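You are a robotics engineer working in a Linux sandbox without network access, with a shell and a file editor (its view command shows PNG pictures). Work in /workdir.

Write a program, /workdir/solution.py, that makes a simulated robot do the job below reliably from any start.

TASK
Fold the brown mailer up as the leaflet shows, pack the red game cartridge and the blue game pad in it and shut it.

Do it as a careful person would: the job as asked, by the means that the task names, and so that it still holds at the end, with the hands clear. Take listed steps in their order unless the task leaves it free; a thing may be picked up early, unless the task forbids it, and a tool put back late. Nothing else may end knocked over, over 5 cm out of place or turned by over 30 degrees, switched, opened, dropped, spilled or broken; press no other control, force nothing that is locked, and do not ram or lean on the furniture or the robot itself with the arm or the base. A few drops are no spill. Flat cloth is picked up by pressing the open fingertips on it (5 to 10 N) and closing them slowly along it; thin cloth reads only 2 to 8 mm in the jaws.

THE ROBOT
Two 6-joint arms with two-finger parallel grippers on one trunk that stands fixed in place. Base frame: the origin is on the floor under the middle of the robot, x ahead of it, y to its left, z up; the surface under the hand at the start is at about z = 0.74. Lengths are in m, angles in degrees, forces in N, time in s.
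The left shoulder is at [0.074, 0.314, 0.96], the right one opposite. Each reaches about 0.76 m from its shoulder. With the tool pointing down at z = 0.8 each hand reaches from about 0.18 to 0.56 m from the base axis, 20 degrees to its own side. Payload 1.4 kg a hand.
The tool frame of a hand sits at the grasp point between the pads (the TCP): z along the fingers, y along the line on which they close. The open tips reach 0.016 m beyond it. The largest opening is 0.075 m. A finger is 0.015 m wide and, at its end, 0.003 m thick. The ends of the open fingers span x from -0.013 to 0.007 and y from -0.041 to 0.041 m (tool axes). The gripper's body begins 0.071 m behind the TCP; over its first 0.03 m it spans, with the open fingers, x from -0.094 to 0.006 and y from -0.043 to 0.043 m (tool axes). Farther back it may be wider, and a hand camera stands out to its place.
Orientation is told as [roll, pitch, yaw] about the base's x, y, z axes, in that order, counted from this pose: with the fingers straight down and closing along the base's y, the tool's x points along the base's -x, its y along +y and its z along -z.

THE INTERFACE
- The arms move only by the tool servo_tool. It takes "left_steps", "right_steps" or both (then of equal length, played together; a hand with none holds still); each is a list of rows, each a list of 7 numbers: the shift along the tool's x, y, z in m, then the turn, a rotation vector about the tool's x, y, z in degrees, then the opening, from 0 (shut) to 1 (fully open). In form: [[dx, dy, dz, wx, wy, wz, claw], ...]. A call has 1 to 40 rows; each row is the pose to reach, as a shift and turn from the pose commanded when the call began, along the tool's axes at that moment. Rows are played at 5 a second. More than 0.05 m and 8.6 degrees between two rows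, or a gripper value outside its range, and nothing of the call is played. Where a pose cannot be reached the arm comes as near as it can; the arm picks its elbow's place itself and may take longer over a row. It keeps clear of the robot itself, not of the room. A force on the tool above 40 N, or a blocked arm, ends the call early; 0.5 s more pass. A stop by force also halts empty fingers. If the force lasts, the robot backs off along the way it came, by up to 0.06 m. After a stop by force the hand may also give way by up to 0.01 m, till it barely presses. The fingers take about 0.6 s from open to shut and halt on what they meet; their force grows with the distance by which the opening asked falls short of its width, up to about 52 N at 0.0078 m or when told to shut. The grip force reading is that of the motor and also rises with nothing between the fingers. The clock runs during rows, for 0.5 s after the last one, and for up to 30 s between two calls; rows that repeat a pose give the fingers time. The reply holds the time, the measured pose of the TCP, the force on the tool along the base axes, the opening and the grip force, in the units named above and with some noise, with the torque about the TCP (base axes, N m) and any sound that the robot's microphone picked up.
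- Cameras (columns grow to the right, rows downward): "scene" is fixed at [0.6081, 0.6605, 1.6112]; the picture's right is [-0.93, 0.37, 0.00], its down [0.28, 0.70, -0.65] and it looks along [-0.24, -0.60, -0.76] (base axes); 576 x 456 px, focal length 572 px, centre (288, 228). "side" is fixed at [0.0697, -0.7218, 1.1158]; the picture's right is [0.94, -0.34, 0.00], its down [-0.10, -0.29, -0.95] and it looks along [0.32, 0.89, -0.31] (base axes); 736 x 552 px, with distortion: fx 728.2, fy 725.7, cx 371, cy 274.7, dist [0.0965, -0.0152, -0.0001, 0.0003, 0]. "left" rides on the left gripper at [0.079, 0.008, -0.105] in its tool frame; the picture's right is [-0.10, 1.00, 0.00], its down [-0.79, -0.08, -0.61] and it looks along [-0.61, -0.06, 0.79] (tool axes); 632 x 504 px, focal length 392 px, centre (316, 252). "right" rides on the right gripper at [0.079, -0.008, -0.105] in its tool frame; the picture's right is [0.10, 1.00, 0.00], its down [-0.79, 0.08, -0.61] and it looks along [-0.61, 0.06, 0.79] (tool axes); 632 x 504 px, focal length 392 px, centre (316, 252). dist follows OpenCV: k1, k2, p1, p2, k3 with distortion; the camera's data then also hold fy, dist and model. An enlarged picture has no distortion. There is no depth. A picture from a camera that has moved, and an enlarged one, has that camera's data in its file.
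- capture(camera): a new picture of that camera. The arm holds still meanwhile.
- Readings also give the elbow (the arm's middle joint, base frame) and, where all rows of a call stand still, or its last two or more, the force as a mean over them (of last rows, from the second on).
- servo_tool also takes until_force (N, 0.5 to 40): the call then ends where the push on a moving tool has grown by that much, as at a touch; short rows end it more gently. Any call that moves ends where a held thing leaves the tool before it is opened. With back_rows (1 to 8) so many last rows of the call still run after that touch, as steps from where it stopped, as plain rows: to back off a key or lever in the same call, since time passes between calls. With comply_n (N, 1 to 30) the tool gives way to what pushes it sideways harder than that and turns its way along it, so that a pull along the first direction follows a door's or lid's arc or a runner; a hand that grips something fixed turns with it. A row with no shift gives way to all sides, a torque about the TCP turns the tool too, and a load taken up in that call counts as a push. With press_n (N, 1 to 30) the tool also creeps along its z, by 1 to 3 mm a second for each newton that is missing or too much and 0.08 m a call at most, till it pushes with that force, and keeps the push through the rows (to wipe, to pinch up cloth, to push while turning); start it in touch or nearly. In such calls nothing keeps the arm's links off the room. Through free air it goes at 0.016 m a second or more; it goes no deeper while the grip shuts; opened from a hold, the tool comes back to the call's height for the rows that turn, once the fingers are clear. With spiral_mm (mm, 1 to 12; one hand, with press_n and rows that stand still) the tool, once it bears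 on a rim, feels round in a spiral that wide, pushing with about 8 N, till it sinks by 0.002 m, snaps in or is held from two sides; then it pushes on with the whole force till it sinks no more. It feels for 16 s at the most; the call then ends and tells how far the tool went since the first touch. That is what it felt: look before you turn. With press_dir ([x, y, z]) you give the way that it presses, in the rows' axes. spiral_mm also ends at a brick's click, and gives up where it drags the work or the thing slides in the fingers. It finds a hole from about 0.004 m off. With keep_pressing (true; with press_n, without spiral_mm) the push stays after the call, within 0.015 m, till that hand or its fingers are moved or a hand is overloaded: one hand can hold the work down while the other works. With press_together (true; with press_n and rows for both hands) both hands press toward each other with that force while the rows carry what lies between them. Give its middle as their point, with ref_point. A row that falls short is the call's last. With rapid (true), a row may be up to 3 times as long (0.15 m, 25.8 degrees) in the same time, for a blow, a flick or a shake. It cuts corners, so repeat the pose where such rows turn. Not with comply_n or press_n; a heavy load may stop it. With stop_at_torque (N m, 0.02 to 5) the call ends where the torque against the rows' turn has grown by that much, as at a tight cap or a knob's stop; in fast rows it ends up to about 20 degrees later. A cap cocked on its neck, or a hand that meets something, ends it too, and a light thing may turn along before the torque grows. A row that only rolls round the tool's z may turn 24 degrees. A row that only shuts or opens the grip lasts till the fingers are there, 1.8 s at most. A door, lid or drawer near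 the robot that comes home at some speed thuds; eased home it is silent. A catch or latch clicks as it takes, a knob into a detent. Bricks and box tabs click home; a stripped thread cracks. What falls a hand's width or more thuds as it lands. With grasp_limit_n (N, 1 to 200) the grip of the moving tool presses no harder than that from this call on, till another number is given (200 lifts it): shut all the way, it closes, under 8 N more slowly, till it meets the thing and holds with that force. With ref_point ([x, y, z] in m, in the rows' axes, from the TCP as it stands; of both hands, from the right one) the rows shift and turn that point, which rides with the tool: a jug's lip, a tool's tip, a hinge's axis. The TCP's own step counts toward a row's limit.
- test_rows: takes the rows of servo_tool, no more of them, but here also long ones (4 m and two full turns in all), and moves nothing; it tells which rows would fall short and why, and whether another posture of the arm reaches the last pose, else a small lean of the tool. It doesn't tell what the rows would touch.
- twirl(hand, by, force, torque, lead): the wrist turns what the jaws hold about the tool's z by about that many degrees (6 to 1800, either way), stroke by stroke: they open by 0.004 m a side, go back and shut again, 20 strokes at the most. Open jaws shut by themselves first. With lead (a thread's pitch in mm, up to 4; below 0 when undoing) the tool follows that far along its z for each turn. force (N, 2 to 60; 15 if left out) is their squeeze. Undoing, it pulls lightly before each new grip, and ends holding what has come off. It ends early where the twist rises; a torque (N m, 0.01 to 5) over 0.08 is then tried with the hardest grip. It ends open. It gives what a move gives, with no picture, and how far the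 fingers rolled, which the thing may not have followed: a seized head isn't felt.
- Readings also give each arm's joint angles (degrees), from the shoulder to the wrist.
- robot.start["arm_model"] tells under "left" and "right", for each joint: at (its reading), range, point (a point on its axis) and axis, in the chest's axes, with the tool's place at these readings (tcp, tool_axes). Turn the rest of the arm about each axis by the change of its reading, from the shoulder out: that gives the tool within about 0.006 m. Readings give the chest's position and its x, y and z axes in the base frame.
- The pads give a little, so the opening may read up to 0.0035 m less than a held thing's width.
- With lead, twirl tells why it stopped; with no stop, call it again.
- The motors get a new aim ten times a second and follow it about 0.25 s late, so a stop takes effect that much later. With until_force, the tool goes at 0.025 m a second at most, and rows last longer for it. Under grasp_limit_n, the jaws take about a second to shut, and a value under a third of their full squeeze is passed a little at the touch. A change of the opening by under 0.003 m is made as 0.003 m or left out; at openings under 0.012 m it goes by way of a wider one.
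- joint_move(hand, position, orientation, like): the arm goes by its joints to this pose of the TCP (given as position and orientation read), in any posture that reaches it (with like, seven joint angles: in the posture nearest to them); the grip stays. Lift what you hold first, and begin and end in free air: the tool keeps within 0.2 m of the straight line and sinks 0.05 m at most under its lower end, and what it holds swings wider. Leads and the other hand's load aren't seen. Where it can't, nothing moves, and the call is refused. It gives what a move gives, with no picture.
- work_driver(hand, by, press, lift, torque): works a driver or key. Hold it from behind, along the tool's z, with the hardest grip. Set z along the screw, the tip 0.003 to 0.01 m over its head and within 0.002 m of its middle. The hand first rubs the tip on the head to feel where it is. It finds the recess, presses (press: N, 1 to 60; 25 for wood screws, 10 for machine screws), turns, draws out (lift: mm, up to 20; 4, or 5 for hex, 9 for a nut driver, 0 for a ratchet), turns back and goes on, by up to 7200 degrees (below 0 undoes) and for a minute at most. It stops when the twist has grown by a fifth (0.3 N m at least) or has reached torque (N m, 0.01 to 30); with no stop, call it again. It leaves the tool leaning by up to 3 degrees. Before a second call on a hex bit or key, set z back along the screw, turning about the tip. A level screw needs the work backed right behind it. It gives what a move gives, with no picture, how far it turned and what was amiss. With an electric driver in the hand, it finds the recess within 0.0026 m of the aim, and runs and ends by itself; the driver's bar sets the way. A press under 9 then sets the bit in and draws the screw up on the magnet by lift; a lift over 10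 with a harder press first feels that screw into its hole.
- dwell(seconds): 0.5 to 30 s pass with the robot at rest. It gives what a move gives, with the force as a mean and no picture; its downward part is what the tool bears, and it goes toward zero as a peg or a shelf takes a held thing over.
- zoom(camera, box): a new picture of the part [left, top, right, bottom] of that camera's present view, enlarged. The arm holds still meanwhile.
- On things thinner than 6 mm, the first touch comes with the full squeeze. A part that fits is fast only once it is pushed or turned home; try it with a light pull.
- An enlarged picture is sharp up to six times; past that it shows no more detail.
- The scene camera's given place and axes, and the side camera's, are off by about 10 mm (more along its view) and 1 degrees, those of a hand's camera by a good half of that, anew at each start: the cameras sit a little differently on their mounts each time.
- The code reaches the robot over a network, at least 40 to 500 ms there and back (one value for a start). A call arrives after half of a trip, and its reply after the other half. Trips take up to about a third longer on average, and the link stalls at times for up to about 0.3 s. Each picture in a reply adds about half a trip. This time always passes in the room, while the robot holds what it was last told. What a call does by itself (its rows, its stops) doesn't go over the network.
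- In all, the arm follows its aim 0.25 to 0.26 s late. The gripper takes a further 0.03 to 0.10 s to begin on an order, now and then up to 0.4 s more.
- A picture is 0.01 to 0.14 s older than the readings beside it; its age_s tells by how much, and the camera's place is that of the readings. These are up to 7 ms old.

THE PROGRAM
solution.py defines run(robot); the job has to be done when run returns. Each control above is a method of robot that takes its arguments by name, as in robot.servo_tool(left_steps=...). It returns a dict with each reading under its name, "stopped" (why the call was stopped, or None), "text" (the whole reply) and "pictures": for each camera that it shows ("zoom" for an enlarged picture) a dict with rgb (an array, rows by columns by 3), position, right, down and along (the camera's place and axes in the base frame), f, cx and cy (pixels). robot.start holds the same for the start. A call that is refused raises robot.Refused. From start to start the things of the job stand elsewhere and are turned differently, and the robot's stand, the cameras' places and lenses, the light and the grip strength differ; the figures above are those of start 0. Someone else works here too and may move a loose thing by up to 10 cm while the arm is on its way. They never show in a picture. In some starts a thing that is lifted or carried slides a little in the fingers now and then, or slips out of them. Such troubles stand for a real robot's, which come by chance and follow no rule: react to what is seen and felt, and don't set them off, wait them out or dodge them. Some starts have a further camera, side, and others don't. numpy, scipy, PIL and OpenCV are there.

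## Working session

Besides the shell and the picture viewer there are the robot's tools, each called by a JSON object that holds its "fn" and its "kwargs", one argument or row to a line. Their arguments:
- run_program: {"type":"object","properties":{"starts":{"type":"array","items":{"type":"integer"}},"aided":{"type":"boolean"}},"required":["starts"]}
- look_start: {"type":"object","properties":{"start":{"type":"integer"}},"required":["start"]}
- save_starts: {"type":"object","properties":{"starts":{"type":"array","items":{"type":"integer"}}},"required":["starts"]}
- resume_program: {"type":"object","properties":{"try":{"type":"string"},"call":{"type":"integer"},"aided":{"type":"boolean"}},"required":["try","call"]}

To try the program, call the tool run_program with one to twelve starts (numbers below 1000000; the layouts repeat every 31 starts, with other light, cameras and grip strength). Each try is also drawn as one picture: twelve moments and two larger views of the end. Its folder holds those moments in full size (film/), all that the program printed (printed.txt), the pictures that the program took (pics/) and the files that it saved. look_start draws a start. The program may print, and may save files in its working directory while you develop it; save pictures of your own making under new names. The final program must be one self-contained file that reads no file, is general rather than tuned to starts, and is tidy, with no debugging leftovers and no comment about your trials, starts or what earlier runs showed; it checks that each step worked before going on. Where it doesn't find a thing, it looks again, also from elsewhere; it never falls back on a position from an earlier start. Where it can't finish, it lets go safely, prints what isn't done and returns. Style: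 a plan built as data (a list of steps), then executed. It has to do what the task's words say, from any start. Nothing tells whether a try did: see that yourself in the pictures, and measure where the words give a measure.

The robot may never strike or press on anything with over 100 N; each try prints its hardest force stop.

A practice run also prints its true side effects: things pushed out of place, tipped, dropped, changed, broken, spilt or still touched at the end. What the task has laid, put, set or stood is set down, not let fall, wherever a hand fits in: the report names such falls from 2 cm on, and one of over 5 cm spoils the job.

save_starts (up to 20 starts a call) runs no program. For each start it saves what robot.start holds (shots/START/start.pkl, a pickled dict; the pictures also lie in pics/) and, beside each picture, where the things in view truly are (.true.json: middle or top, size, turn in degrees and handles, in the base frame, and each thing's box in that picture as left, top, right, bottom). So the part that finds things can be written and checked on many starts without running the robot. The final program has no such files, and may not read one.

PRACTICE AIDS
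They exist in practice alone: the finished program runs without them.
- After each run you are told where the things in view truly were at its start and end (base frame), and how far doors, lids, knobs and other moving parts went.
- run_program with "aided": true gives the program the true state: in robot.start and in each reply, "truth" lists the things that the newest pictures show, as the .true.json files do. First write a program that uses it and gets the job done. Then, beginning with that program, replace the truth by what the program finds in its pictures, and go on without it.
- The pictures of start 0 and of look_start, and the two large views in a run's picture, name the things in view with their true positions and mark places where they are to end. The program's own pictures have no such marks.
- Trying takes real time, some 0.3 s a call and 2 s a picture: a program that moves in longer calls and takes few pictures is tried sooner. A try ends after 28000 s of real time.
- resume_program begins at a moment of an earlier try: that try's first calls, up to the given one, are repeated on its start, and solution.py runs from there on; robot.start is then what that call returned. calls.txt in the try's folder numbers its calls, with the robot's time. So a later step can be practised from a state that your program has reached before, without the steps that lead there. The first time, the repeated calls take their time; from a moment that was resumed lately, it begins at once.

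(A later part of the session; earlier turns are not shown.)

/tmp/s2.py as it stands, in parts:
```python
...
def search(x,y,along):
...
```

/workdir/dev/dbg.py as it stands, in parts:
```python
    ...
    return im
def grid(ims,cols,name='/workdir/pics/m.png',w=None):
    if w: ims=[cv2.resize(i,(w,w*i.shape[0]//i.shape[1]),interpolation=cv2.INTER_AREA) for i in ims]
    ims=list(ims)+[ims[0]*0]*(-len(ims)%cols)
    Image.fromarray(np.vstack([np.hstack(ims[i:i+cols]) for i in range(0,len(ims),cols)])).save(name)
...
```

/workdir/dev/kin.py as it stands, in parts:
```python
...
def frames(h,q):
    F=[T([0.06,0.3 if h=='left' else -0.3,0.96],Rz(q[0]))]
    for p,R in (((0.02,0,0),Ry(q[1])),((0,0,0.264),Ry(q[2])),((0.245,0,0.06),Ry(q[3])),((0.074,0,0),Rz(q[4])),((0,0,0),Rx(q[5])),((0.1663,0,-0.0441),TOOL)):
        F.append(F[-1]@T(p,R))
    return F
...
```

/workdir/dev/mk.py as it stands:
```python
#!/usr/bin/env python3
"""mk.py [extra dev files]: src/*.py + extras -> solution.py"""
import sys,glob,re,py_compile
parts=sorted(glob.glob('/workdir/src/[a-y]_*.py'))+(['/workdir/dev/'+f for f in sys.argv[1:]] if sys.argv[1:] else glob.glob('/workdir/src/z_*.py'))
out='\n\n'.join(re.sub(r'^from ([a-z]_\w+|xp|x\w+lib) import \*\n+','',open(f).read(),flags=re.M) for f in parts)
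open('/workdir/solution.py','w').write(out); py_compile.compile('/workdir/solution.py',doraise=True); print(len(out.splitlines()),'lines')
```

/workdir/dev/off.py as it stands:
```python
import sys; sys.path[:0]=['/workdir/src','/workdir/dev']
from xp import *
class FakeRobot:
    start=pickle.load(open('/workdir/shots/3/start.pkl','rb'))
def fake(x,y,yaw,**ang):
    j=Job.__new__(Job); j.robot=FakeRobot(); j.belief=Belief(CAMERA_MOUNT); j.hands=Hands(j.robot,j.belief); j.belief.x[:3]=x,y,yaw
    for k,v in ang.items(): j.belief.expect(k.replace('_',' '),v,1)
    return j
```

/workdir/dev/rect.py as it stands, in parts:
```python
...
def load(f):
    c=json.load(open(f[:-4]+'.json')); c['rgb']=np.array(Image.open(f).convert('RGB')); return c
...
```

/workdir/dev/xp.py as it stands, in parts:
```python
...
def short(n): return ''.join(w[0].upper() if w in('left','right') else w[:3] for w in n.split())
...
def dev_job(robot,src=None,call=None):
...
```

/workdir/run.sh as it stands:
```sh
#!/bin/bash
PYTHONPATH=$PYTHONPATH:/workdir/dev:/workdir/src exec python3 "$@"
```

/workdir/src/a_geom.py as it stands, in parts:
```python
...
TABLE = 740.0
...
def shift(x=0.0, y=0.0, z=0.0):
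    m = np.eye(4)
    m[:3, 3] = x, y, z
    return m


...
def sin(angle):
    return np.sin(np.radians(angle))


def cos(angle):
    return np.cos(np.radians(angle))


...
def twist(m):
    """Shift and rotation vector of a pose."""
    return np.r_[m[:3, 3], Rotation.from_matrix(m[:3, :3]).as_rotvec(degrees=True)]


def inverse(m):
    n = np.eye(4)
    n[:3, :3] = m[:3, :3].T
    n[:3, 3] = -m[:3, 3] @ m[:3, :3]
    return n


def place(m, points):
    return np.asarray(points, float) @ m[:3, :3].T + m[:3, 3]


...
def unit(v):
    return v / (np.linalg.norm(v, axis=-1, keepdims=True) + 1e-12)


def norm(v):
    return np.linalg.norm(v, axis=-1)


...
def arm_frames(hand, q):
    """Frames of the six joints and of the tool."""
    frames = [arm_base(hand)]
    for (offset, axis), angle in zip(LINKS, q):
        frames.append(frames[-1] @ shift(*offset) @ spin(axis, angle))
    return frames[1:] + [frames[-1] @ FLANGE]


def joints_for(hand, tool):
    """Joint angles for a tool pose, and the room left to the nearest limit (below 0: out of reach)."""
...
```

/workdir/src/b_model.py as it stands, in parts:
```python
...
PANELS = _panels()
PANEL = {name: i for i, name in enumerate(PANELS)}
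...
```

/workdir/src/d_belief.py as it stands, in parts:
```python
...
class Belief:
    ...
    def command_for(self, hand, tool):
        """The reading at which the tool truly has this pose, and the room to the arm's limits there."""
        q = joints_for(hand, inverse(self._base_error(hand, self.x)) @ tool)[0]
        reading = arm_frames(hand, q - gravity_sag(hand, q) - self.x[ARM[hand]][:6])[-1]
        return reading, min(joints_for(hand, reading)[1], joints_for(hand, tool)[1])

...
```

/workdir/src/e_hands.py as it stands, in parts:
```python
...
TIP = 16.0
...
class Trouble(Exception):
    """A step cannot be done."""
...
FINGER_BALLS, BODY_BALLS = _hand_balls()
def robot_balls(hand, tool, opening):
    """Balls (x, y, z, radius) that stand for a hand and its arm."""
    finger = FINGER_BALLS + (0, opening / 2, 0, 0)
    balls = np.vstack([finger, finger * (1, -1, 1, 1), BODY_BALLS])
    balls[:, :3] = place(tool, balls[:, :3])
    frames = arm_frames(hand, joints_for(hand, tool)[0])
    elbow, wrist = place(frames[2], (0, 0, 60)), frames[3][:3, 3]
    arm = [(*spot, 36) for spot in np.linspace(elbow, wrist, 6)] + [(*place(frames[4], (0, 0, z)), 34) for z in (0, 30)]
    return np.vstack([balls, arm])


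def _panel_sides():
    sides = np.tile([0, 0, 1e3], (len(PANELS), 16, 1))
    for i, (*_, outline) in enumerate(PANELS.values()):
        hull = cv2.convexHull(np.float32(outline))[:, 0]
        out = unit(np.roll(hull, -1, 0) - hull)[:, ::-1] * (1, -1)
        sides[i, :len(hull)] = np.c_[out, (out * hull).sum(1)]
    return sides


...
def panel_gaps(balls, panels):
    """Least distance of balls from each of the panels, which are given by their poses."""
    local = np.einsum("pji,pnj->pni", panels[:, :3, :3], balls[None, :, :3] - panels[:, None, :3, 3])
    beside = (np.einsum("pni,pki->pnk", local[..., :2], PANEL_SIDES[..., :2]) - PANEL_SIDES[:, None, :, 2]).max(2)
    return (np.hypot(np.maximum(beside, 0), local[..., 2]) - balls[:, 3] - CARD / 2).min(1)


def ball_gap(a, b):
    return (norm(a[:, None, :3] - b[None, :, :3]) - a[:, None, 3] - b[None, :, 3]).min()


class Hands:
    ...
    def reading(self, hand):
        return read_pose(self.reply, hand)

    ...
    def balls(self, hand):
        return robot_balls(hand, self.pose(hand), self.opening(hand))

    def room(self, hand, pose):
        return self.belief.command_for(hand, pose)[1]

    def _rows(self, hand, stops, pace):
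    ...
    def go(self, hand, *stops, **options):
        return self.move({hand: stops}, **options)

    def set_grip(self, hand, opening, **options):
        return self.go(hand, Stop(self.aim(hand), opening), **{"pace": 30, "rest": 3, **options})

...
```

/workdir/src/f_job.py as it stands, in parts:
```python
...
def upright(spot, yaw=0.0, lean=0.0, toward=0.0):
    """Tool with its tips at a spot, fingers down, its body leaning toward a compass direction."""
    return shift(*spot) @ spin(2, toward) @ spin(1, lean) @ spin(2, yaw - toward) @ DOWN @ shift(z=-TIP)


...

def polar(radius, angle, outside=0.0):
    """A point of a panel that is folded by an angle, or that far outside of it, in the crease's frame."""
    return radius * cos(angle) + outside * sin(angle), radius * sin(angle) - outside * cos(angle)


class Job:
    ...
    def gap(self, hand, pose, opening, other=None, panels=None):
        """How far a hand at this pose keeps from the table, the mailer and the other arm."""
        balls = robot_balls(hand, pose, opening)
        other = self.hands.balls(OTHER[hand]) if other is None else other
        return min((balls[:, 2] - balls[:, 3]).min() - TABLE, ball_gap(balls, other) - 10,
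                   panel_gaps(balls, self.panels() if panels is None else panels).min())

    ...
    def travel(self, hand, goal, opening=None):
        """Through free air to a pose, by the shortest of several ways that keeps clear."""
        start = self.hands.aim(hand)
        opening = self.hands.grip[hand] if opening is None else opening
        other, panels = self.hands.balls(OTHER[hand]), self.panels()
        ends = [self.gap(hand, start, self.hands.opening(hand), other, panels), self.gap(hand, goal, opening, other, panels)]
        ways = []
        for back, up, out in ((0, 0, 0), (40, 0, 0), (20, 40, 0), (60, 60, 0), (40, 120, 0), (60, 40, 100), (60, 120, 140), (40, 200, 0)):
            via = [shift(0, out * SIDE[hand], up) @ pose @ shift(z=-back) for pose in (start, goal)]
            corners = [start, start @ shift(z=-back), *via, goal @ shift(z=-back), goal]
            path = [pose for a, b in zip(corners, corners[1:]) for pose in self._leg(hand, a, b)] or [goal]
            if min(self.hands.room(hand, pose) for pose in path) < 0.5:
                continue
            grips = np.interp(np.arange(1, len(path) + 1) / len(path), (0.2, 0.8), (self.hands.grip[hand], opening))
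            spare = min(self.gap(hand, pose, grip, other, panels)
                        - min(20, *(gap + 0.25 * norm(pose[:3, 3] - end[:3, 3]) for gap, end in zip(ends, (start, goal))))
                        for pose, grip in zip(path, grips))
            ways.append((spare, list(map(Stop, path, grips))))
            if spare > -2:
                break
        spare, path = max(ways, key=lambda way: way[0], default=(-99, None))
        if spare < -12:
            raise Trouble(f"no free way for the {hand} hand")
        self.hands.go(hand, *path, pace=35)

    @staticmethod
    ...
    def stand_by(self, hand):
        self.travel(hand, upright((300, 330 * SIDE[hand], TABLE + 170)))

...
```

{"fn": "run_program", "kwargs": {
  "starts": [3],
  "aided": true
}}

```text
start 3: the program ran to its end; ended at 2 s after 3 calls; force stops 0; side effects: none; picture: runs/030_start3/film.png
truly, at the start (base frame, m): brown mailer middle [0.354, 0.161, 0.741], turned 25.0 degrees; red game cartridge middle [0.491, 0.365, 0.748], turned 108.0 degrees; brown mailer inside top [0.352, 0.164, 0.743], turned 25.0 degrees; blue game pad middle [0.388, -0.234, 0.748], turned -28.0 degrees; brown mailer left front ear middle [0.294, 0.049, 0.741], turned to -0.0 degrees (shut 90.0, open 0.0); brown mailer left inner wall middle [0.194, 0.086, 0.741], turned to -0.0 degrees (shut 90.0, open 0.0); brown mailer left wall top middle [0.223, 0.1, 0.741], turned to -0.0 degrees (shut 90.0, open 0.0); brown mailer left outer wall middle [0.252, 0.113, 0.741], turned to -0.0 degrees (shut 90.0, open 0.0); brown mailer front wall middle [0.387, 0.09, 0.741], turned to 0.0 degrees (shut 90.0, open 0.0); brown mailer back wall middle [0.321, 0.231, 0.741], turned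 to -0.0 degrees (shut 90.0, open 0.0); brown mailer lid middle [0.289, 0.301, 0.741], turned to -0.0 degrees (shut 90.0, open 0.0); brown mailer left lid wing middle [0.205, 0.262, 0.741], turned to 0.0 degrees (shut 90.0, open 0.0); brown mailer left back ear middle [0.23, 0.187, 0.741], turned to 0.0 degrees (shut 90.0, open 0.0); brown mailer right lid wing middle [0.374, 0.34, 0.741], turned to 0.0 degrees (shut 90.0, open 0.0); brown mailer right back ear middle [0.414, 0.273, 0.741], turned to 0.0 degrees (shut 90.0, open 0.0); brown mailer tuck flap middle [0.259, 0.367, 0.741], turned to -0.0 degrees (shut 90.0, open 0.0)
truly, at the end (base frame, m): brown mailer middle [0.354, 0.161, 0.741], turned 25.0 degrees; red game cartridge middle [0.491, 0.365, 0.748], turned 108.0 degrees; brown mailer inside top [0.352, 0.164, 0.743], turned 25.0 degrees; blue game pad middle [0.388, -0.234, 0.748], turned -28.0 degrees; brown mailer left front ear middle [0.294, 0.049, 0.741], turned to -0.0 degrees (shut 90.0, open 0.0); brown mailer left inner wall middle [0.194, 0.086, 0.741], turned to -0.0 degrees (shut 90.0, open 0.0); brown mailer left wall top middle [0.223, 0.1, 0.741], turned to -0.0 degrees (shut 90.0, open 0.0); brown mailer left outer wall middle [0.252, 0.113, 0.741], turned to -0.0 degrees (shut 90.0, open 0.0); brown mailer front wall middle [0.387, 0.09, 0.741], turned to 0.0 degrees (shut 90.0, open 0.0); brown mailer back wall middle [0.321, 0.231, 0.741], turned to -0.0 degrees (shut 90.0, open 0.0); brown mailer lid middle [0.289, 0.301, 0.741], turned to -0.0 degrees (shut 90.0, open 0.0); brown mailer left lid wing middle [0.205, 0.262, 0.741], turned to 0.0 degrees (shut 90.0, open 0.0); brown mailer left back ear middle [0.23, 0.187, 0.741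], turned to 0.0 degrees (shut 90.0, open 0.0); brown mailer right lid wing middle [0.374, 0.34, 0.741], turned to 0.0 degrees (shut 90.0, open 0.0); brown mailer right back ear middle [0.414, 0.273, 0.741], turned to 0.0 degrees (shut 90.0, open 0.0); brown mailer tuck flap middle [0.259, 0.367, 0.741], turned to -0.0 degrees (shut 90.0, open 0.0)
truly, parts that move: brown mailer left front ear turns from 90 (shut) to 0 (open) degrees: -0 at the start, -0 to -0 on the way, -0 at the end; brown mailer left inner wall turns from 90 (shut) to 0 (open) degrees: -0 at the start, -0 to -0 on the way, -0 at the end; brown mailer left wall top turns from 90 (shut) to 0 (open) degrees: -0 at the start, -0 to -0 on the way, -0 at the end; brown mailer left outer wall turns from 90 (shut) to 0 (open) degrees: -0 at the start, -0 to -0 on the way, -0 at the end; brown mailer front wall turns from 90 (shut) to 0 (open) degrees: 0 at the start, 0 to 0 on the way, 0 at the end; brown mailer back wall turns from 90 (shut) to 0 (open) degrees: -0 at the start, -0 to -0 on the way, -0 at the end; brown mailer lid turns from 90 (shut) to 0 (open) degrees: -0 at the start, -0 to -0 on the way, -0 at the end; brown mailer left lid wing turns from 90 (shut) to 0 (open) degrees: 0 at the start, 0 to 0 on the way, 0 at the end
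right hand would fall short: row 25, 26, 27, 28, 29, 30, 31, 32, 33, 34, 35, 36, 37, 38 (row 25: the arm would meet the robot's body; short by 0.011 m and 0.0 degrees; no clear posture reaches the last pose from here)
['stopped', 'text', 'right hand would fall short', 'truth', 'pictures']
right hand would fall short: row 11, 12, 13, 14, 15, 16, 17, 18, 19, 20, 21, 22, 23, 24, 25, 26, 27, 28, 29, 30 (row 11: the arm would meet the robot's body; short by 0.009 m and 0.0 degrees; no clear posture reaches the last pose from here)
right hand would fall short: row 1, 2, 3, 4, 5, 6, 7, 8, 9, 10, 11, 12, 13, 14, 15, 16, 17, 18, 19, 20, 21, 22, 23, 24, 25, 26, 27, 28, 29, 30 (row 1: joint 4 at its end (1 is at the shoulder); short by 0.225 m and 0.0 degrees; no clear posture reaches the last pose from here)
```

```bash
cd /workdir && cat > dev/x9.py <<'EOF'
from xp import *
import re
def probe(j,h,poses,grip=0.7):
    rows=[[*(twist(inverse(j.hands.sent[h])@p)/(1e3,1e3,1e3,1,1,1)).tolist(),grip] for p in poses]
    t=j.robot.r.test_rows(**{h+'_steps':rows})['text']
    m=re.search(r'\(row (\d+): (.*?); short by ([\d.]+) m and ([\d.]+)',t)
    return (int(m[1]),m[2],float(m[3]),float(m[4])) if m else None
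def run(robot):
    j=dev_job(robot); h='right'; rng=np.random.default_rng(0); out=[]
    j.stand_by('right'); j.hands.go('left',upright((300,500,950)),pace=35)
    n=0
    while n<130:
        y,z,yaw,lean,tw=rng.uniform(-420,120),rng.choice([745,780,850,920]),rng.uniform(-110,180),rng.uniform(0,55),rng.uniform(130,300)
        poses=[upright((400-8*k,y,z),yaw,lean,tw) for k in range(40)]
        ok=[joints_for(h,p)[1]>2 for p in poses]+[False]; poses=poses[:ok.index(False)]
        if len(poses)<18: continue
        n+=1; out.append(('body',poses,probe(j,h,poses),None))
    for L in (upright((380,40,830),0),upright((380,40,830),-90,30,90),upright((400,20,830),70,20,90)):
        j.hands.go('left',L,pace=35); j.hands.set_grip('left',0); n=0
        while n<60:
            d=unit(np.array([rng.uniform(-1,0.6),-1,rng.uniform(-.3,.7)])); c=L[:3,3]+rng.normal(0,25,3)+(0,0,rng.uniform(-40,60))
            yaw,lean,tw=rng.uniform(-110,160),rng.uniform(0,45),rng.uniform(200,340)
            poses=[upright(c+d*(260-7*k),yaw,lean,tw) for k in range(40)]
            if min(joints_for(h,p)[1] for p in poses)<2: continue
            n+=1; out.append(('arm',poses,probe(j,h,poses,0.0),(j.hands.reading('left'),j.hands.sent['left'])))
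    pickle.dump(out,open('probe.pkl','wb'))
    import collections; print(collections.Counter((o[0],o[2] and o[2][1]) for o in out))
EOF
dev/mk.py xp.py x9.py
```

```text
905 lines
```

{"fn": "run_program", "kwargs": {
  "starts": [3]
}}

```text
start 3: the program ran to its end; ended at 171 s after 318 calls; force stops 0; side effects: none; picture: runs/031_start3/film.png
truly, at the start (base frame, m): brown mailer middle [0.354, 0.161, 0.741], turned 25.0 degrees; red game cartridge middle [0.491, 0.365, 0.748], turned 108.0 degrees; brown mailer inside top [0.352, 0.164, 0.743], turned 25.0 degrees; blue game pad middle [0.388, -0.234, 0.748], turned -28.0 degrees; brown mailer left front ear middle [0.294, 0.049, 0.741], turned to -0.0 degrees (shut 90.0, open 0.0); brown mailer left inner wall middle [0.194, 0.086, 0.741], turned to -0.0 degrees (shut 90.0, open 0.0); brown mailer left wall top middle [0.223, 0.1, 0.741], turned to -0.0 degrees (shut 90.0, open 0.0); brown mailer left outer wall middle [0.252, 0.113, 0.741], turned to -0.0 degrees (shut 90.0, open 0.0); brown mailer front wall middle [0.387, 0.09, 0.741], turned to 0.0 degrees (shut 90.0, open 0.0); brown mailer back wall middle [0.321, 0.231, 0.741], turned to -0.0 degrees (shut 90.0, open 0.0); brown mailer lid middle [0.289, 0.301, 0.741], turned to -0.0 degrees (shut 90.0, open 0.0); brown mailer left lid wing middle [0.205, 0.262, 0.741], turned to 0.0 degrees (shut 90.0, open 0.0); brown mailer left back ear middle [0.23, 0.187, 0.741], turned to 0.0 degrees (shut 90.0, open 0.0); brown mailer right lid wing middle [0.374, 0.34, 0.741], turned to 0.0 degrees (shut 90.0, open 0.0); brown mailer right back ear middle [0.414, 0.273, 0.741], turned to 0.0 degrees (shut 90.0, open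 0.0); brown mailer tuck flap middle [0.259, 0.367, 0.741], turned to -0.0 degrees (shut 90.0, open 0.0)
truly, at the end (base frame, m): brown mailer middle [0.354, 0.161, 0.741], turned 25.0 degrees; red game cartridge middle [0.491, 0.365, 0.748], turned 108.0 degrees; brown mailer inside top [0.352, 0.164, 0.743], turned 25.0 degrees; blue game pad middle [0.388, -0.234, 0.748], turned -28.0 degrees; brown mailer front wall middle [0.387, 0.09, 0.741], turned to 0.0 degrees (shut 90.0, open 0.0); brown mailer left front ear middle [0.294, 0.049, 0.741], turned to -0.0 degrees (shut 90.0, open 0.0); brown mailer right front ear middle [0.478, 0.134, 0.741], turned to -0.0 degrees (shut 90.0, open 0.0); brown mailer left outer wall middle [0.252, 0.113, 0.741], turned to -0.0 degrees (shut 90.0, open 0.0); brown mailer right outer wall middle [0.456, 0.208, 0.741], turned to -0.0 degrees (shut 90.0, open 0.0); brown mailer left wall top middle [0.223, 0.1, 0.741], turned to -0.0 degrees (shut 90.0, open 0.0); brown mailer right wall top middle [0.486, 0.221, 0.741], turned to -0.0 degrees (shut 90.0, open 0.0); brown mailer left inner wall middle [0.194, 0.086, 0.741], turned to -0.0 degrees (shut 90.0, open 0.0); brown mailer back wall middle [0.321, 0.231, 0.741], turned to -0.0 degrees (shut 90.0, open 0.0); brown mailer right inner wall middle [0.514, 0.235, 0.741], turned to -0.0 degrees (shut 90.0, open 0.0); brown mailer left back ear middle [0.23, 0.187, 0.741], turned to 0.0 degrees (shut 90.0, open 0.0); brown mailer right back ear middle [0.414, 0.273, 0.741], turned to 0.0 degrees (shut 90.0, open 0.0)
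truly, parts that move: brown mailer left front ear turns from 90 (shut) to 0 (open) degrees: -0 at the start, -0 to -0 on the way, -0 at the end; brown mailer left inner wall turns from 90 (shut) to 0 (open) degrees: -0 at the start, -0 to -0 on the way, -0 at the end; brown mailer left wall top turns from 90 (shut) to 0 (open) degrees: -0 at the start, -0 to -0 on the way, -0 at the end; brown mailer left outer wall turns from 90 (shut) to 0 (open) degrees: -0 at the start, -0 to -0 on the way, -0 at the end; brown mailer front wall turns from 90 (shut) to 0 (open) degrees: 0 at the start, 0 to 0 on the way, 0 at the end; brown mailer back wall turns from 90 (shut) to 0 (open) degrees: -0 at the start, -0 to -0 on the way, -0 at the end; brown mailer lid turns from 90 (shut) to 0 (open) degrees: -0 at the start, -0 to -0 on the way, -0 at the end; brown mailer left lid wing turns from 90 (shut) to 0 (open) degrees: 0 at the start, 0 to 0 on the way, 0 at the end
Counter({('arm', 'the arm would meet the other arm'): 121, ('body', "the arm would meet the robot's body"): 117, ('arm', None): 48, ('body', None): 13, ('arm', "the arm would meet the robot's body"): 11})
```

```bash
cd /workdir && cat > /tmp/s3.py <<'EOF'
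from off import *
out=pickle.load(open('runs/031_start3/probe.pkl','rb'))
nf=2*len(FINGER_BALLS)
def part(i): return 'finger' if i<nf else 'rail' if i<nf+25 else 'motor' if i<nf+28 else 'cam' if i<nf+32 else 'arm%d'%(i-nf-32)
rows=[]
for kind,poses,r,L in out:
    if kind=='body' and r and r[0]>1:
        a,b=poses[r[0]-2],poses[r[0]-1]; d=unit(b[:3,3]-a[:3,3]); p=shift(*(-d*r[2]*1000))@b
        B=robot_balls('right',p,52); i=np.argmin(B[:,0]-B[:,3]); rows.append((part(i),*B[i].round(),round(B[i,0]-B[i,3]),r[2],r[3]))
rows.sort(key=lambda v:v[2])
print(' | '.join(f'{r[0]} y{r[2]:.0f} z{r[3]:.0f} x{r[5]}' for r in rows))
rows=[]
for kind,poses,r,L in out:
    if kind=='arm' and r and r[0]>1 and 'other' in r[1]:
        a,b=poses[r[0]-2],poses[r[0]-1]; d=unit(b[:3,3]-a[:3,3]); p=shift(*(-d*r[2]*1000))@b
        A=robot_balls('right',p,0); B=robot_balls('left',L[0],0); G=norm(A[:,None,:3]-B[None,:,:3])-A[:,None,3]-B[None,:,3]
        i,k=np.unravel_index(G.argmin(),G.shape); rows.append((round(G.min()),part(i),part(k)))
rows.sort(); print(' | '.join(f'{r[0]} {r[1]}-{r[2]}' for r in rows))
EOF
./run.sh /tmp/s3.py
```

```text
cam y-455 z811 x131 | arm0 y-433 z1190 x-90 | cam y-423 z925 x57 | arm0 y-423 z1247 x86 | arm0 y-420 z1204 x-84 | arm0 y-413 z1209 x163 | cam y-395 z783 x154 | arm0 y-395 z1230 x158 | cam y-389 z867 x152 | arm0 y-386 z1222 x134 | arm0 y-382 z1237 x150 | arm0 y-375 z1246 x91 | arm0 y-370 z1264 x65 | arm0 y-359 z1250 x-40 | cam y-353 z838 x166 | arm0 y-349 z1251 x102 | arm0 y-349 z1244 x140 | arm0 y-348 z1239 x128 | arm0 y-345 z1236 x-25 | arm0 y-344 z1244 x-59 | arm0 y-341 z1246 x-64 | cam y-338 z897 x99 | cam y-337 z921 x113 | cam y-336 z923 x106 | arm0 y-333 z1258 x82 | arm0 y-332 z1251 x109 | cam y-328 z915 x83 | arm0 y-325 z1224 x-68 | cam y-323 z881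 x101 | arm0 y-318 z1264 x63 | arm0 y-317 z1268 x54 | arm0 y-313 z1264 x32 | arm0 y-309 z1248 x128 | cam y-309 z920 x147 | arm0 y-307 z1250 x84 | arm0 y-307 z1230 x-84 | arm0 y-303 z1248 x69 | arm0 y-300 z1214 x-98 | arm0 y-299 z1249 x52 | arm0 y-298 z1250 x-23 | arm0 y-296 z1248 x-68 | arm0 y-295 z1246 x52 | cam y-292 z798 x157 | arm0 y-291 z1259 x9 | arm0 y-290 z1240 x121 | arm0 y-289 z1218 x-93 | arm0 y-283 z1157 x-157 | arm0 y-283 z1234 x163 | arm0 y-279 z1237 x142 | arm0 y-274 z1188 x-127 | arm0 y-272 z1251 x91 | arm0 y-271 z1209 x-88 | finger y-270 z834 x179 | arm0 y-268 z1248 x-24 | arm0 y-266 z1238 x145 | arm0 y-266 z1241 x-75 | arm0 y-264 z1256 x40 | arm0 y-257 z1251 x86 | cam y-252 z851 x162 | arm0 y-250 z1254 x-32 | arm0 y-249 z1230 x134 | arm0 y-243 z1237 x-74 | arm0 y-238 z1234 x126 | cam y-232 z895 x111 | cam y-230 z944 x103 | arm0 y-213 z1266 x78 | arm0 y-202 z1244 x102 | arm0 y-192 z1208 x167 | arm0 y-188 z1242 x130 | arm0 y-182 z1259 x72 | arm0 y-179 z1261 x61 | cam y-177 z826 x161 | arm0 y-173 z1258 x48 | arm0 y-172 z1229 x118 | arm5 y-168 z926 x132 | arm0 y-162 z1255 x79 | arm0 y-162 z1236 x94 | cam y-155 z1011 x-13 | arm0 y-153 z1207 x143 | arm0 y-153 z1237 x115 | arm0 y-153 z1219 x111 | arm0 y-152 z1223 x96 | arm0 y-144 z1221 x141 | cam y-137 z826 x162 | arm0 y-132 z1201 x158 | cam y-129 z881 x93 | arm0 y-129 z1208 x153 | arm0 y-126 z1203 x119 | arm0 y-119 z1222 x93 | arm0 y-114 z1219 x122 | arm0 y-109 z1227 x73 | cam y-106 z912 x65 | arm0 y-94 z1199 x110 | arm0 y-91 z1193 x107 | cam y-91 z881 x132 | arm0 y-87 z1194 x100 | arm0 y-85 z1200 x125 | arm0 y-82 z1209 x77 | arm0 y-64 z1186 x86 | arm0 y-60 z1192 x80 | arm0 y-48 z1160 x127 | cam y-41 z905 x97 | arm0 y-33 z1144 x125 | cam y-29 z894 x137 | cam y-24 z1019 x-35 | arm0 y-23 z1137 x112 | cam y3 z903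 x93 | cam y5 z907 x82 | cam y8 z874 x39 | finger y15 z987 x-3 | cam y17 z1010 x-22 | cam y23 z893 x111 | arm5 y41 z1085 x-14 | cam y53 z903 x107 | cam y64 z931 x-41 | arm7 y89 z1066 x-25 | cam y112 z982 x72
-36 motor-cam | -31 motor-cam | -28 rail-cam | -26 motor-finger | -26 rail-cam | -23 rail-rail | -23 rail-rail | -22 motor-cam | -21 motor-cam | -21 rail-finger | -20 rail-cam | -20 rail-finger | -20 rail-rail | -20 rail-rail | -19 cam-rail | -19 finger-finger | -19 finger-rail | -19 motor-cam | -19 rail-cam | -19 rail-finger | -19 rail-rail | -18 finger-rail | -18 motor-cam | -18 rail-cam | -18 rail-finger | -18 rail-finger | -17 arm6-cam | -17 finger-rail | -17 motor-cam | -17 rail-finger | -17 rail-rail | -17 rail-rail | -17 rail-rail | -16 cam-motor | -16 finger-cam | -16 motor-cam | -16 rail-finger | -16 rail-rail | -16 rail-rail | -15 finger-finger | -15 finger-rail | -15 motor-cam | -15 rail-cam | -15 rail-finger | -13 finger-cam | -13 motor-cam | -13 motor-cam | -13 motor-finger | -13 rail-finger | -13 rail-rail | -12 rail-cam | -10 finger-cam | -10 finger-rail | -10 rail-finger | -10 rail-finger | -10 rail-finger | -9 cam-cam | -8 rail-cam | -7 finger-rail | -7 motor-cam | -6 finger-rail | -6 rail-cam | -5 cam-cam | -5 finger-rail | -5 motor-cam | -4 cam-cam | -4 finger-rail | -4 rail-rail | -3 arm7-cam | -3 cam-cam | -3 finger-rail | -2 arm6-rail | -2 arm7-cam | -2 arm7-cam | -2 finger-rail | -1 finger-arm7 | 3 finger-rail | 3 finger-rail | 4 cam-finger | 4 rail-finger | 5 finger-rail | 5 rail-motor | 5 rail-rail | 6 finger-finger | 6 finger-rail | 6 rail-arm7 | 6 rail-rail | 7 arm7-cam | 7 rail-finger | 8 finger-rail | 9 arm7-finger | 9 finger-cam | 9 rail-cam | 9 rail-cam | 13 finger-arm7 | 13 finger-rail | 13 rail-rail | 16 finger-arm6 | 17 rail-arm7 | 18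 rail-cam | 21 finger-cam | 22 rail-cam | 22 rail-finger | 23 arm7-rail | 25 finger-rail | 27 rail-rail | 29 arm7-rail | 30 rail-arm7 | 31 finger-rail | 31 rail-arm5 | 31 rail-arm7 | 31 rail-cam | 33 rail-arm6 | 33 rail-rail | 34 finger-cam | 35 arm7-cam | 35 finger-rail | 36 rail-cam | 41 rail-arm7 | 42 rail-cam | 48 rail-rail
```

```bash
cd /workdir && cat > /tmp/s4.py <<'EOF'
from off import *
out=pickle.load(open('runs/031_start3/probe.pkl','rb'))
print(sorted((r[2],r[3]) for k,p,r,L in out if r and r[0]>1)[::8])
im=np.full((900,1500,3),255,np.uint8)
def to(x,z,k): return (int(k*500+150+x),int(850-(z-650)*1.0))
for kind,poses,r,L in out:
    if kind!='body': continue
    n=len(poses) if not r else r[0]-2
    for p in poses[:max(n,0)][-6:]:
        B=robot_balls('right',p,52)
        nf=2*len(FINGER_BALLS)
        for i,b in enumerate(B):
            if nf+28<=i<nf+32: continue
            k=0 if b[1]<-230 else 1 if b[1]<-90 else 2
            cv2.circle(im,to(b[0],b[2],k),int(b[3]),(160,160,160) if i<nf+32 else (230,200,160),-1)
for kind,poses,r,L in out:
    if kind!='body': continue
    n=len(poses) if not r else r[0]-2
    for p in poses[:max(n,0)][-1:]:
        B=robot_balls('right',p,52)
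        for b in B[nf+31:nf+32]:
            k=0 if b[1]<-230 else 1 if b[1]<-90 else 2
            cv2.circle(im,to(b[0],b[2],k),int(b[3]),(0,0,255),1)
for k in range(3):
    for x in range(-100,350,50): cv2.line(im,to(x,650,k),to(x,1400,k),(0,150,0),1); cv2.putText(im,str(x),to(x,640,k),0,.4,(0,0,0))
    for z in range(700,1400,100): cv2.line(im,to(-100,z,k),to(300,z,k),(0,150,0),1); cv2.putText(im,str(z),to(-140,z,k),0,.4,(0,0,0))
cv2.imwrite('pics/m.png',im[150:])
EOF
./run.sh /tmp/s4.py
```

```text
[(0.003, 0.0), (0.003, 0.0), (0.004, 0.0), (0.004, 0.0), (0.004, 0.0), (0.004, 0.0), (0.005, 0.0), (0.005, 0.0), (0.005, 0.0), (0.005, 0.0), (0.005, 0.0), (0.005, 0.0), (0.006, 0.0), (0.006, 0.0), (0.006, 0.0), (0.007, 0.0), (0.007, 0.0), (0.007, 0.0), (0.007, 0.0), (0.008, 0.0), (0.008, 0.0), (0.008, 0.0), (0.008, 0.0), (0.009, 0.0), (0.009, 0.0), (0.009, 0.0), (0.01, 0.0), (0.01, 0.0), (0.01, 0.0), (0.01, 0.0)]
```

View /workdir/pics/m.png

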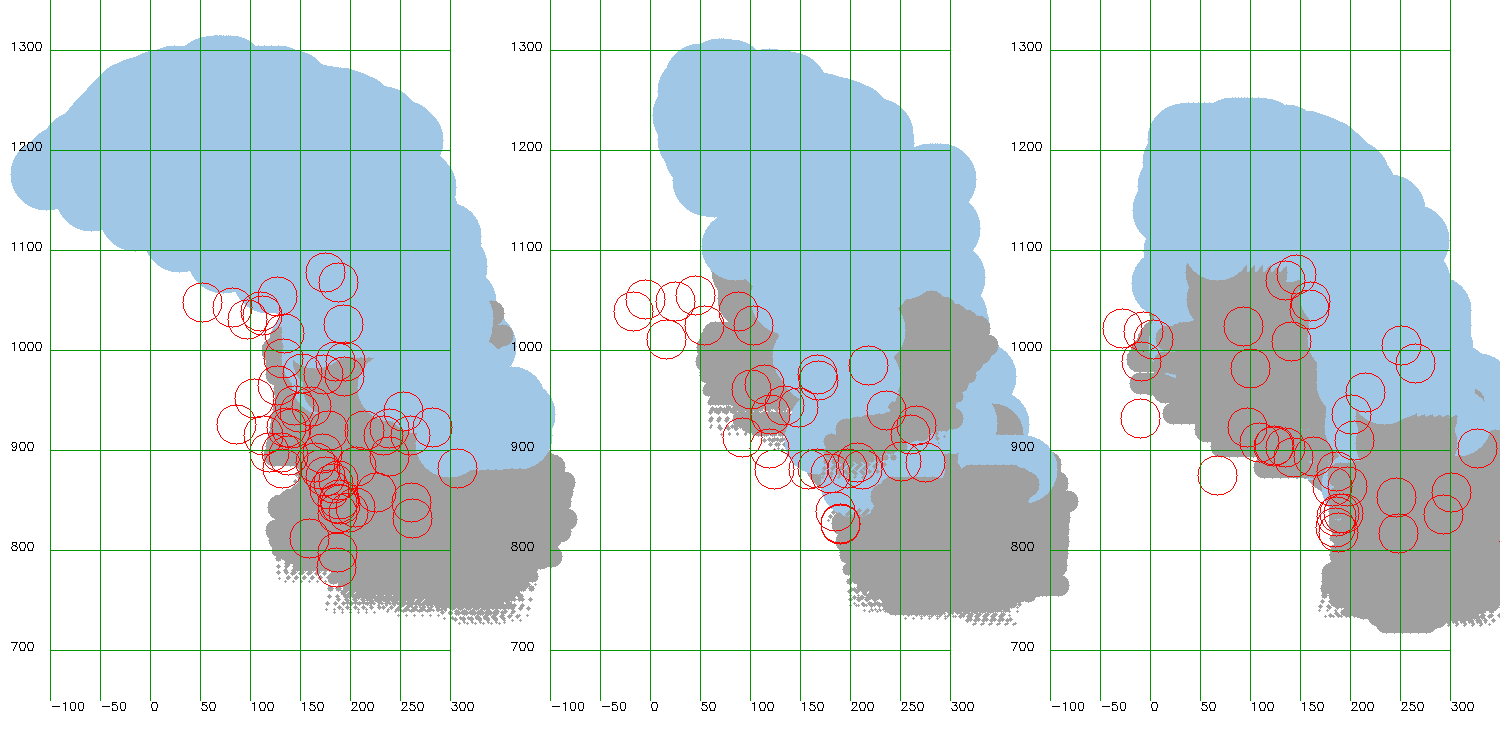

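```bash
cd /workdir && cat > /tmp/s5.py <<'EOF'
from off import *
out=pickle.load(open('runs/031_start3/probe.pkl','rb'))
def stand(B):
    box=np.hypot(np.maximum(B[:,0]-165,0),np.maximum(B[:,2]-870,0))
    post=np.hypot(np.maximum(np.hypot(B[:,0]-60,abs(B[:,1])-300)-60,0),np.maximum(B[:,2]-1020,0))
    return (np.minimum(box,post)-B[:,3]).min()
g=[];rows=[]
for kind,poses,r,L in out:
    if not r or r[0]<2: continue
    a,b=poses[r[0]-2],poses[r[0]-1]; d=unit(b[:3,3]-a[:3,3]); p=shift(*(-d*r[2]*1000))@b
    if 'body' in r[1]: g.append(stand(robot_balls('right',p,52)))
    else:
        def seg(h,t):
            F=arm_frames(h,joints_for(h,t)[0])
            return {'fore':np.linspace(place(F[2],(0,0,60)),F[3][:3,3],12),'w':np.linspace(F[3][:3,3],F[4][:3,3],6),'mot':np.linspace(F[4][:3,3],place(t,(-44,0,-70)),10),'fin':place(t,np.linspace((-44,0,-70),(0,0,10),8)),'cam':place(t,[(85,0,-120)])}
        A,B=seg('right',p),seg('left',L[0])
        D={k+'-'+m:norm(A[k][:,None]-B[m][None]).min() for k in A for m in B}
        rows.append(D)
print(np.sort(g).round().astype(int).tolist())
for k in rows[0]: print(k,np.sort([r[k] for r in rows])[[0,1,3,6,10,20,40]].round())
EOF
./run.sh /tmp/s5.py
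```

```text
[-26, -20, -20, -18, -18, -17, -17, -16, -16, -14, -13, -13, -13, -11, -11, -11, -11, -10, -10, -10, -10, -10, -10, -9, -9, -9, -9, -8, -8, -8, -7, -5, -5, -5, -5, -5, -4, -4, -4, -4, -3, -3, -3, -3, -2, -2, -2, -2, -1, -1, 1, 1, 1, 1, 1, 2, 3, 3, 3, 3, 3, 3, 4, 4, 4, 4, 5, 5, 5, 5, 5, 6, 7, 7, 7, 7, 8, 8, 8, 8, 8, 9, 9, 9, 9, 10, 10, 10, 11, 12, 13, 13, 13, 14, 14, 14, 14, 14, 14, 15, 15, 15, 15, 16, 16, 16, 16, 17, 17, 22, 22, 29, 35, 39, 41, 43, 47]
fore-fore [130. 132. 133. 135. 140. 149. 156.]
fore-w [116. 119. 130. 132. 138. 147. 155.]
fore-mot [116. 118. 128. 135. 142. 157. 177.]
fore-fin [120. 138. 141. 155. 163. 186. 215.]
fore-cam [ 76.  94. 117. 122. 126. 136. 196.]
w-fore [124. 127. 129. 130. 132. 137. 144.]
w-w [116. 119. 126. 128. 128. 131. 138.]
w-mot [ 95.  99. 101. 107. 113. 125. 135.]
w-fin [ 95.  99. 101. 107. 116. 128. 152.]
w-cam [ 37.  44.  54.  57.  61.  78. 142.]
mot-fore [113. 115. 123. 124. 129. 136. 146.]
mot-w [ 86.  93. 105. 106. 110. 114. 123.]
mot-mot [50. 53. 57. 62. 69. 76. 93.]
mot-fin [40. 46. 50. 55. 62. 73. 92.]
mot-cam [15. 22. 25. 32. 37. 43. 94.]
fin-fore [117. 120. 123. 128. 136. 154. 170.]
fin-w [ 76.  86.  93. 102. 107. 112. 126.]
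fin-mot [20. 30. 53. 55. 58. 68. 79.]
fin-fin [ 8. 11. 18. 26. 30. 43. 62.]
fin-cam [26. 27. 32. 41. 50. 63. 99.]
cam-fore [ 60.  78. 111. 121. 154. 183. 225.]
cam-w [ 41.  56.  63.  97. 141. 161. 206.]
cam-mot [ 35.  40.  50.  87. 103. 142. 183.]
cam-fin [ 57.  63.  76.  97. 127. 156. 180.]
cam-cam [ 44.  46.  54.  70.  93. 113. 149.]
```

```bash
cd /workdir && python3 - <<'EOF'
s=open('src/e_hands.py').read()
old=s[s.index("    arm = [(*spot, 36)"):s.index("def _panel_sides")]
new='''    arm = np.c_[np.vstack([np.linspace(elbow, wrist, 6), frames[4][:3, 3]]), (40, 40, 42, 46, 54, 60, 56)]
    return np.vstack([balls, arm])


def stand_gap(balls):
    """Least distance of balls from the robot's stand, a beam with a post under each shoulder."""
    x, y, z, radius = balls.T
    beam = np.hypot(np.maximum(x - 170, 0), np.maximum(z - 870, 0))
    post = np.hypot(np.maximum(np.hypot(x - 60, abs(y) - 300) - 60, 0), np.maximum(z - 1020, 0))
    return (np.minimum(beam, post) - radius).min()


'''
s=s.replace(old,new)
s=s.replace('''        return self.belief.command_for(hand, pose)[1]
''','''        """How far a pose is from the arm's limits and from the robot's stand."""
        return min(self.belief.command_for(hand, pose)[1], stand_gap(robot_balls(hand, pose, 50)))
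''')
open('src/e_hands.py','w').write(s)
s=open('src/f_job.py').read()
s=s.replace("ball_gap(balls, other) - 10,","ball_gap(balls, other),")
s=s.replace("        self.hands.go(hand, *path, pace=35)\n","        if not self.hands.go(hand, *path, pace=35):\n            raise Trouble(f\"the {hand} hand was held up on its way\")\n")
s=s.replace('''def polar(''','''def pointing(tips, back, camera):
    """Tool with its tips at a spot, its body in one direction from there and its camera about in another."""
    z = -unit(np.asarray(back, float))
    y = unit(np.cross(z, camera))
    pose = shift(*tips)
    pose[:3, :3] = np.c_[np.cross(y, z), y, z]
    return pose @ shift(z=-TIP)


def polar(''')
open('src/f_job.py','w').write(s)
EOF
sed -i 's/^g=\[\];rows=\[\]/g=[];rows=[];ag=[]/; s/g.append(stand(robot_balls/g.append(stand_gap(robot_balls/; s/^        rows.append(D)/        rows.append(D); ag.append(ball_gap(robot_balls("right",p,0),robot_balls("left",L[0],0)))/; s/^for k in rows\[0\].*/print(np.sort(ag).round().astype(int).tolist())/' /tmp/s5.py && ./run.sh /tmp/s5.py
cat > /tmp/s6.py <<'EOF'
from off import *
from scipy.optimize import differential_evolution
def ear_pose(j,name,b,p,r=32,h=36):
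    wall=j.panels()[PANEL[PANELS[name][0]]]; sx=np.sign(PANELS[name][1][0]); sy=1 if 'back' in name else -1
    u,v,n=wall[:3,0]*sx,wall[:3,1]*sy,wall[:3,2]; o=place(wall,(80*sx,sy*(49+h),0))
    f=np.clip(b/140,0,1); lam,lean,gam=np.array(p[:3])*(1-f)+np.array(p[3:])*f
    x,z=polar(r,b,5); return pointing(o+x*u+z*n,cos(lean)*v+sin(lean)*(cos(lam)*u+sin(lam)*n),cos(gam)*u+sin(gam)*n)
nf=len(FINGER_BALLS); ntip=4
def cost(p,js,name,verbose=False):
    out=[]
    for j,P in js:
        for b,panels in P:
            pose=ear_pose(j,name,b,p); B=robot_balls('right',pose,0)
            g=panel_gaps(B,panels); e=PANEL[name]
            body=np.delete(B,np.r_[0:ntip,nf:nf+ntip],0); g[e]=panel_gaps(body,panels[e:e+1])[0]+14
            out.append((b,g.min(),g.argmin(),(B[:,2]-B[:,3]).min()-TABLE,j.hands.room('right',pose)))
    o=np.array(out)
    if verbose: print(' '.join(f'{b:.0f}:{g:.0f}{short(list(PANELS)[int(k)])},{t:.0f},{r:.0f}' for b,g,k,t,r in out))
    m=np.minimum(o[:,[1,3,4]],20); return -(m.min()+0.3*m.mean())
for name,other in (('right back ear',{}),('right front ear',{'right_back_ear':80})):
    js=[]
    for x,back in ((370,76),(470,60)):
        j=fake(x,0,-90,front=75,back=back,flap=31,**other); js.append((j,[(b,j.panels(**{name:max(b,0)})) for b in (-15,30,70,105,140)]))
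    for seed in (0,1):
        r=differential_evolution(cost,[(-60,30),(0,55),(-200,200),(-10,130),(0,55),(-200,300)],args=(js,name),maxiter=22,popsize=6,seed=seed,polish=False,tol=0)
        print(name,r.x.round(),round(r.fun,1)); cost(r.x,js,name,True)
EOF
time ./run.sh /tmp/s6.py
```

```text
[-36, -33, -32, -30, -28, -26, -25, -22, -21, -20, -20, -20, -19, -18, -18, -18, -17, -17, -17, -16, -16, -16, -16, -15, -15, -15, -14, -14, -14, -14, -13, -12, -11, -10, -10, -10, -10, -10, -9, -9, -9, -9, -9, -8, -8, -8, -7, -7, -6, -5, -5, -5, -4, -4, -4, -4, -3, -2, -2, -2, -2, -2, -2, -2, -1, -1, 0, 0, 0, 0, 0, 1, 1, 2, 2, 2, 3, 3, 4, 4, 4, 4, 4, 4, 5, 5, 5, 5, 6, 7, 7, 8, 8, 9, 9, 9, 9, 10, 10, 10, 10, 11, 11, 11, 12, 12, 14, 14, 15, 22, 22, 29, 35, 39, 41, 43, 47]
[-39, -36, -35, -32, -31, -28, -27, -26, -26, -25, -24, -23, -23, -22, -22, -21, -21, -20, -20, -20, -20, -20, -20, -19, -19, -19, -19, -19, -19, -19, -19, -18, -18, -18, -18, -18, -18, -18, -17, -17, -17, -17, -17, -17, -16, -16, -16, -16, -15, -15, -15, -15, -15, -14, -13, -13, -13, -12, -12, -10, -10, -10, -10, -9, -8, -8, -7, -7, -6, -6, -5, -5, -5, -4, -4, -3, -3, -2, -1, -1, -1, 0, 1, 2, 3, 3, 4, 5, 5, 5, 5, 6, 6, 7, 7, 7, 7, 8, 9, 9, 9, 9, 10, 11, 13, 13, 15, 15, 15, 16, 18, 22, 22, 27, 28, 28, 30, 31, 31, 33, 41]
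right back ear [ 29.  54.  98.  67.  48. 153.] -25.7
-15:24Rwin,31,45 30:29bac,37,48 70:29bac,41,38 105:27bac,43,36 140:20bac,41,22 -15:24Rwin,23,27 30:29bac,36,49 70:29bac,45,54 105:27bac,47,41 140:20bac,43,28
right back ear [ 28.  55.  87.  86.  52. 133.] -26.0
-15:24Rwin,31,44 30:28Rwin,37,45 70:27Rwin,41,34 105:27bac,42,34 140:20bac,40,30 -15:24Rwin,23,23 30:28Rwin,36,51 70:27Rwin,45,61 105:27bac,48,49 140:20bac,43,37
right front ear [ 28.  33. -75.  44.  13.   1.] -26.0
-15:25fro,31,34 30:23Rwin,38,54 70:27Rwin,42,60 105:27fro,43,59 140:20fro,42,59 -15:25fro,31,56 30:28fro,38,50 70:28fro,42,46 105:27fro,43,46 140:20fro,42,49
right front ear [  4.  41. -20.  50.  42.  30.] -26.0
-15:22fro,29,26 30:27fro,36,38 70:28fro,40,52 105:28Rbacear,42,42 140:20fro,40,33 -15:22fro,29,50 30:27fro,36,51 70:28fro,40,45 105:28fro,42,35 140:20fro,40,25
real	1m17.846s
user	1m17.879s
sys	0m0.104s
```

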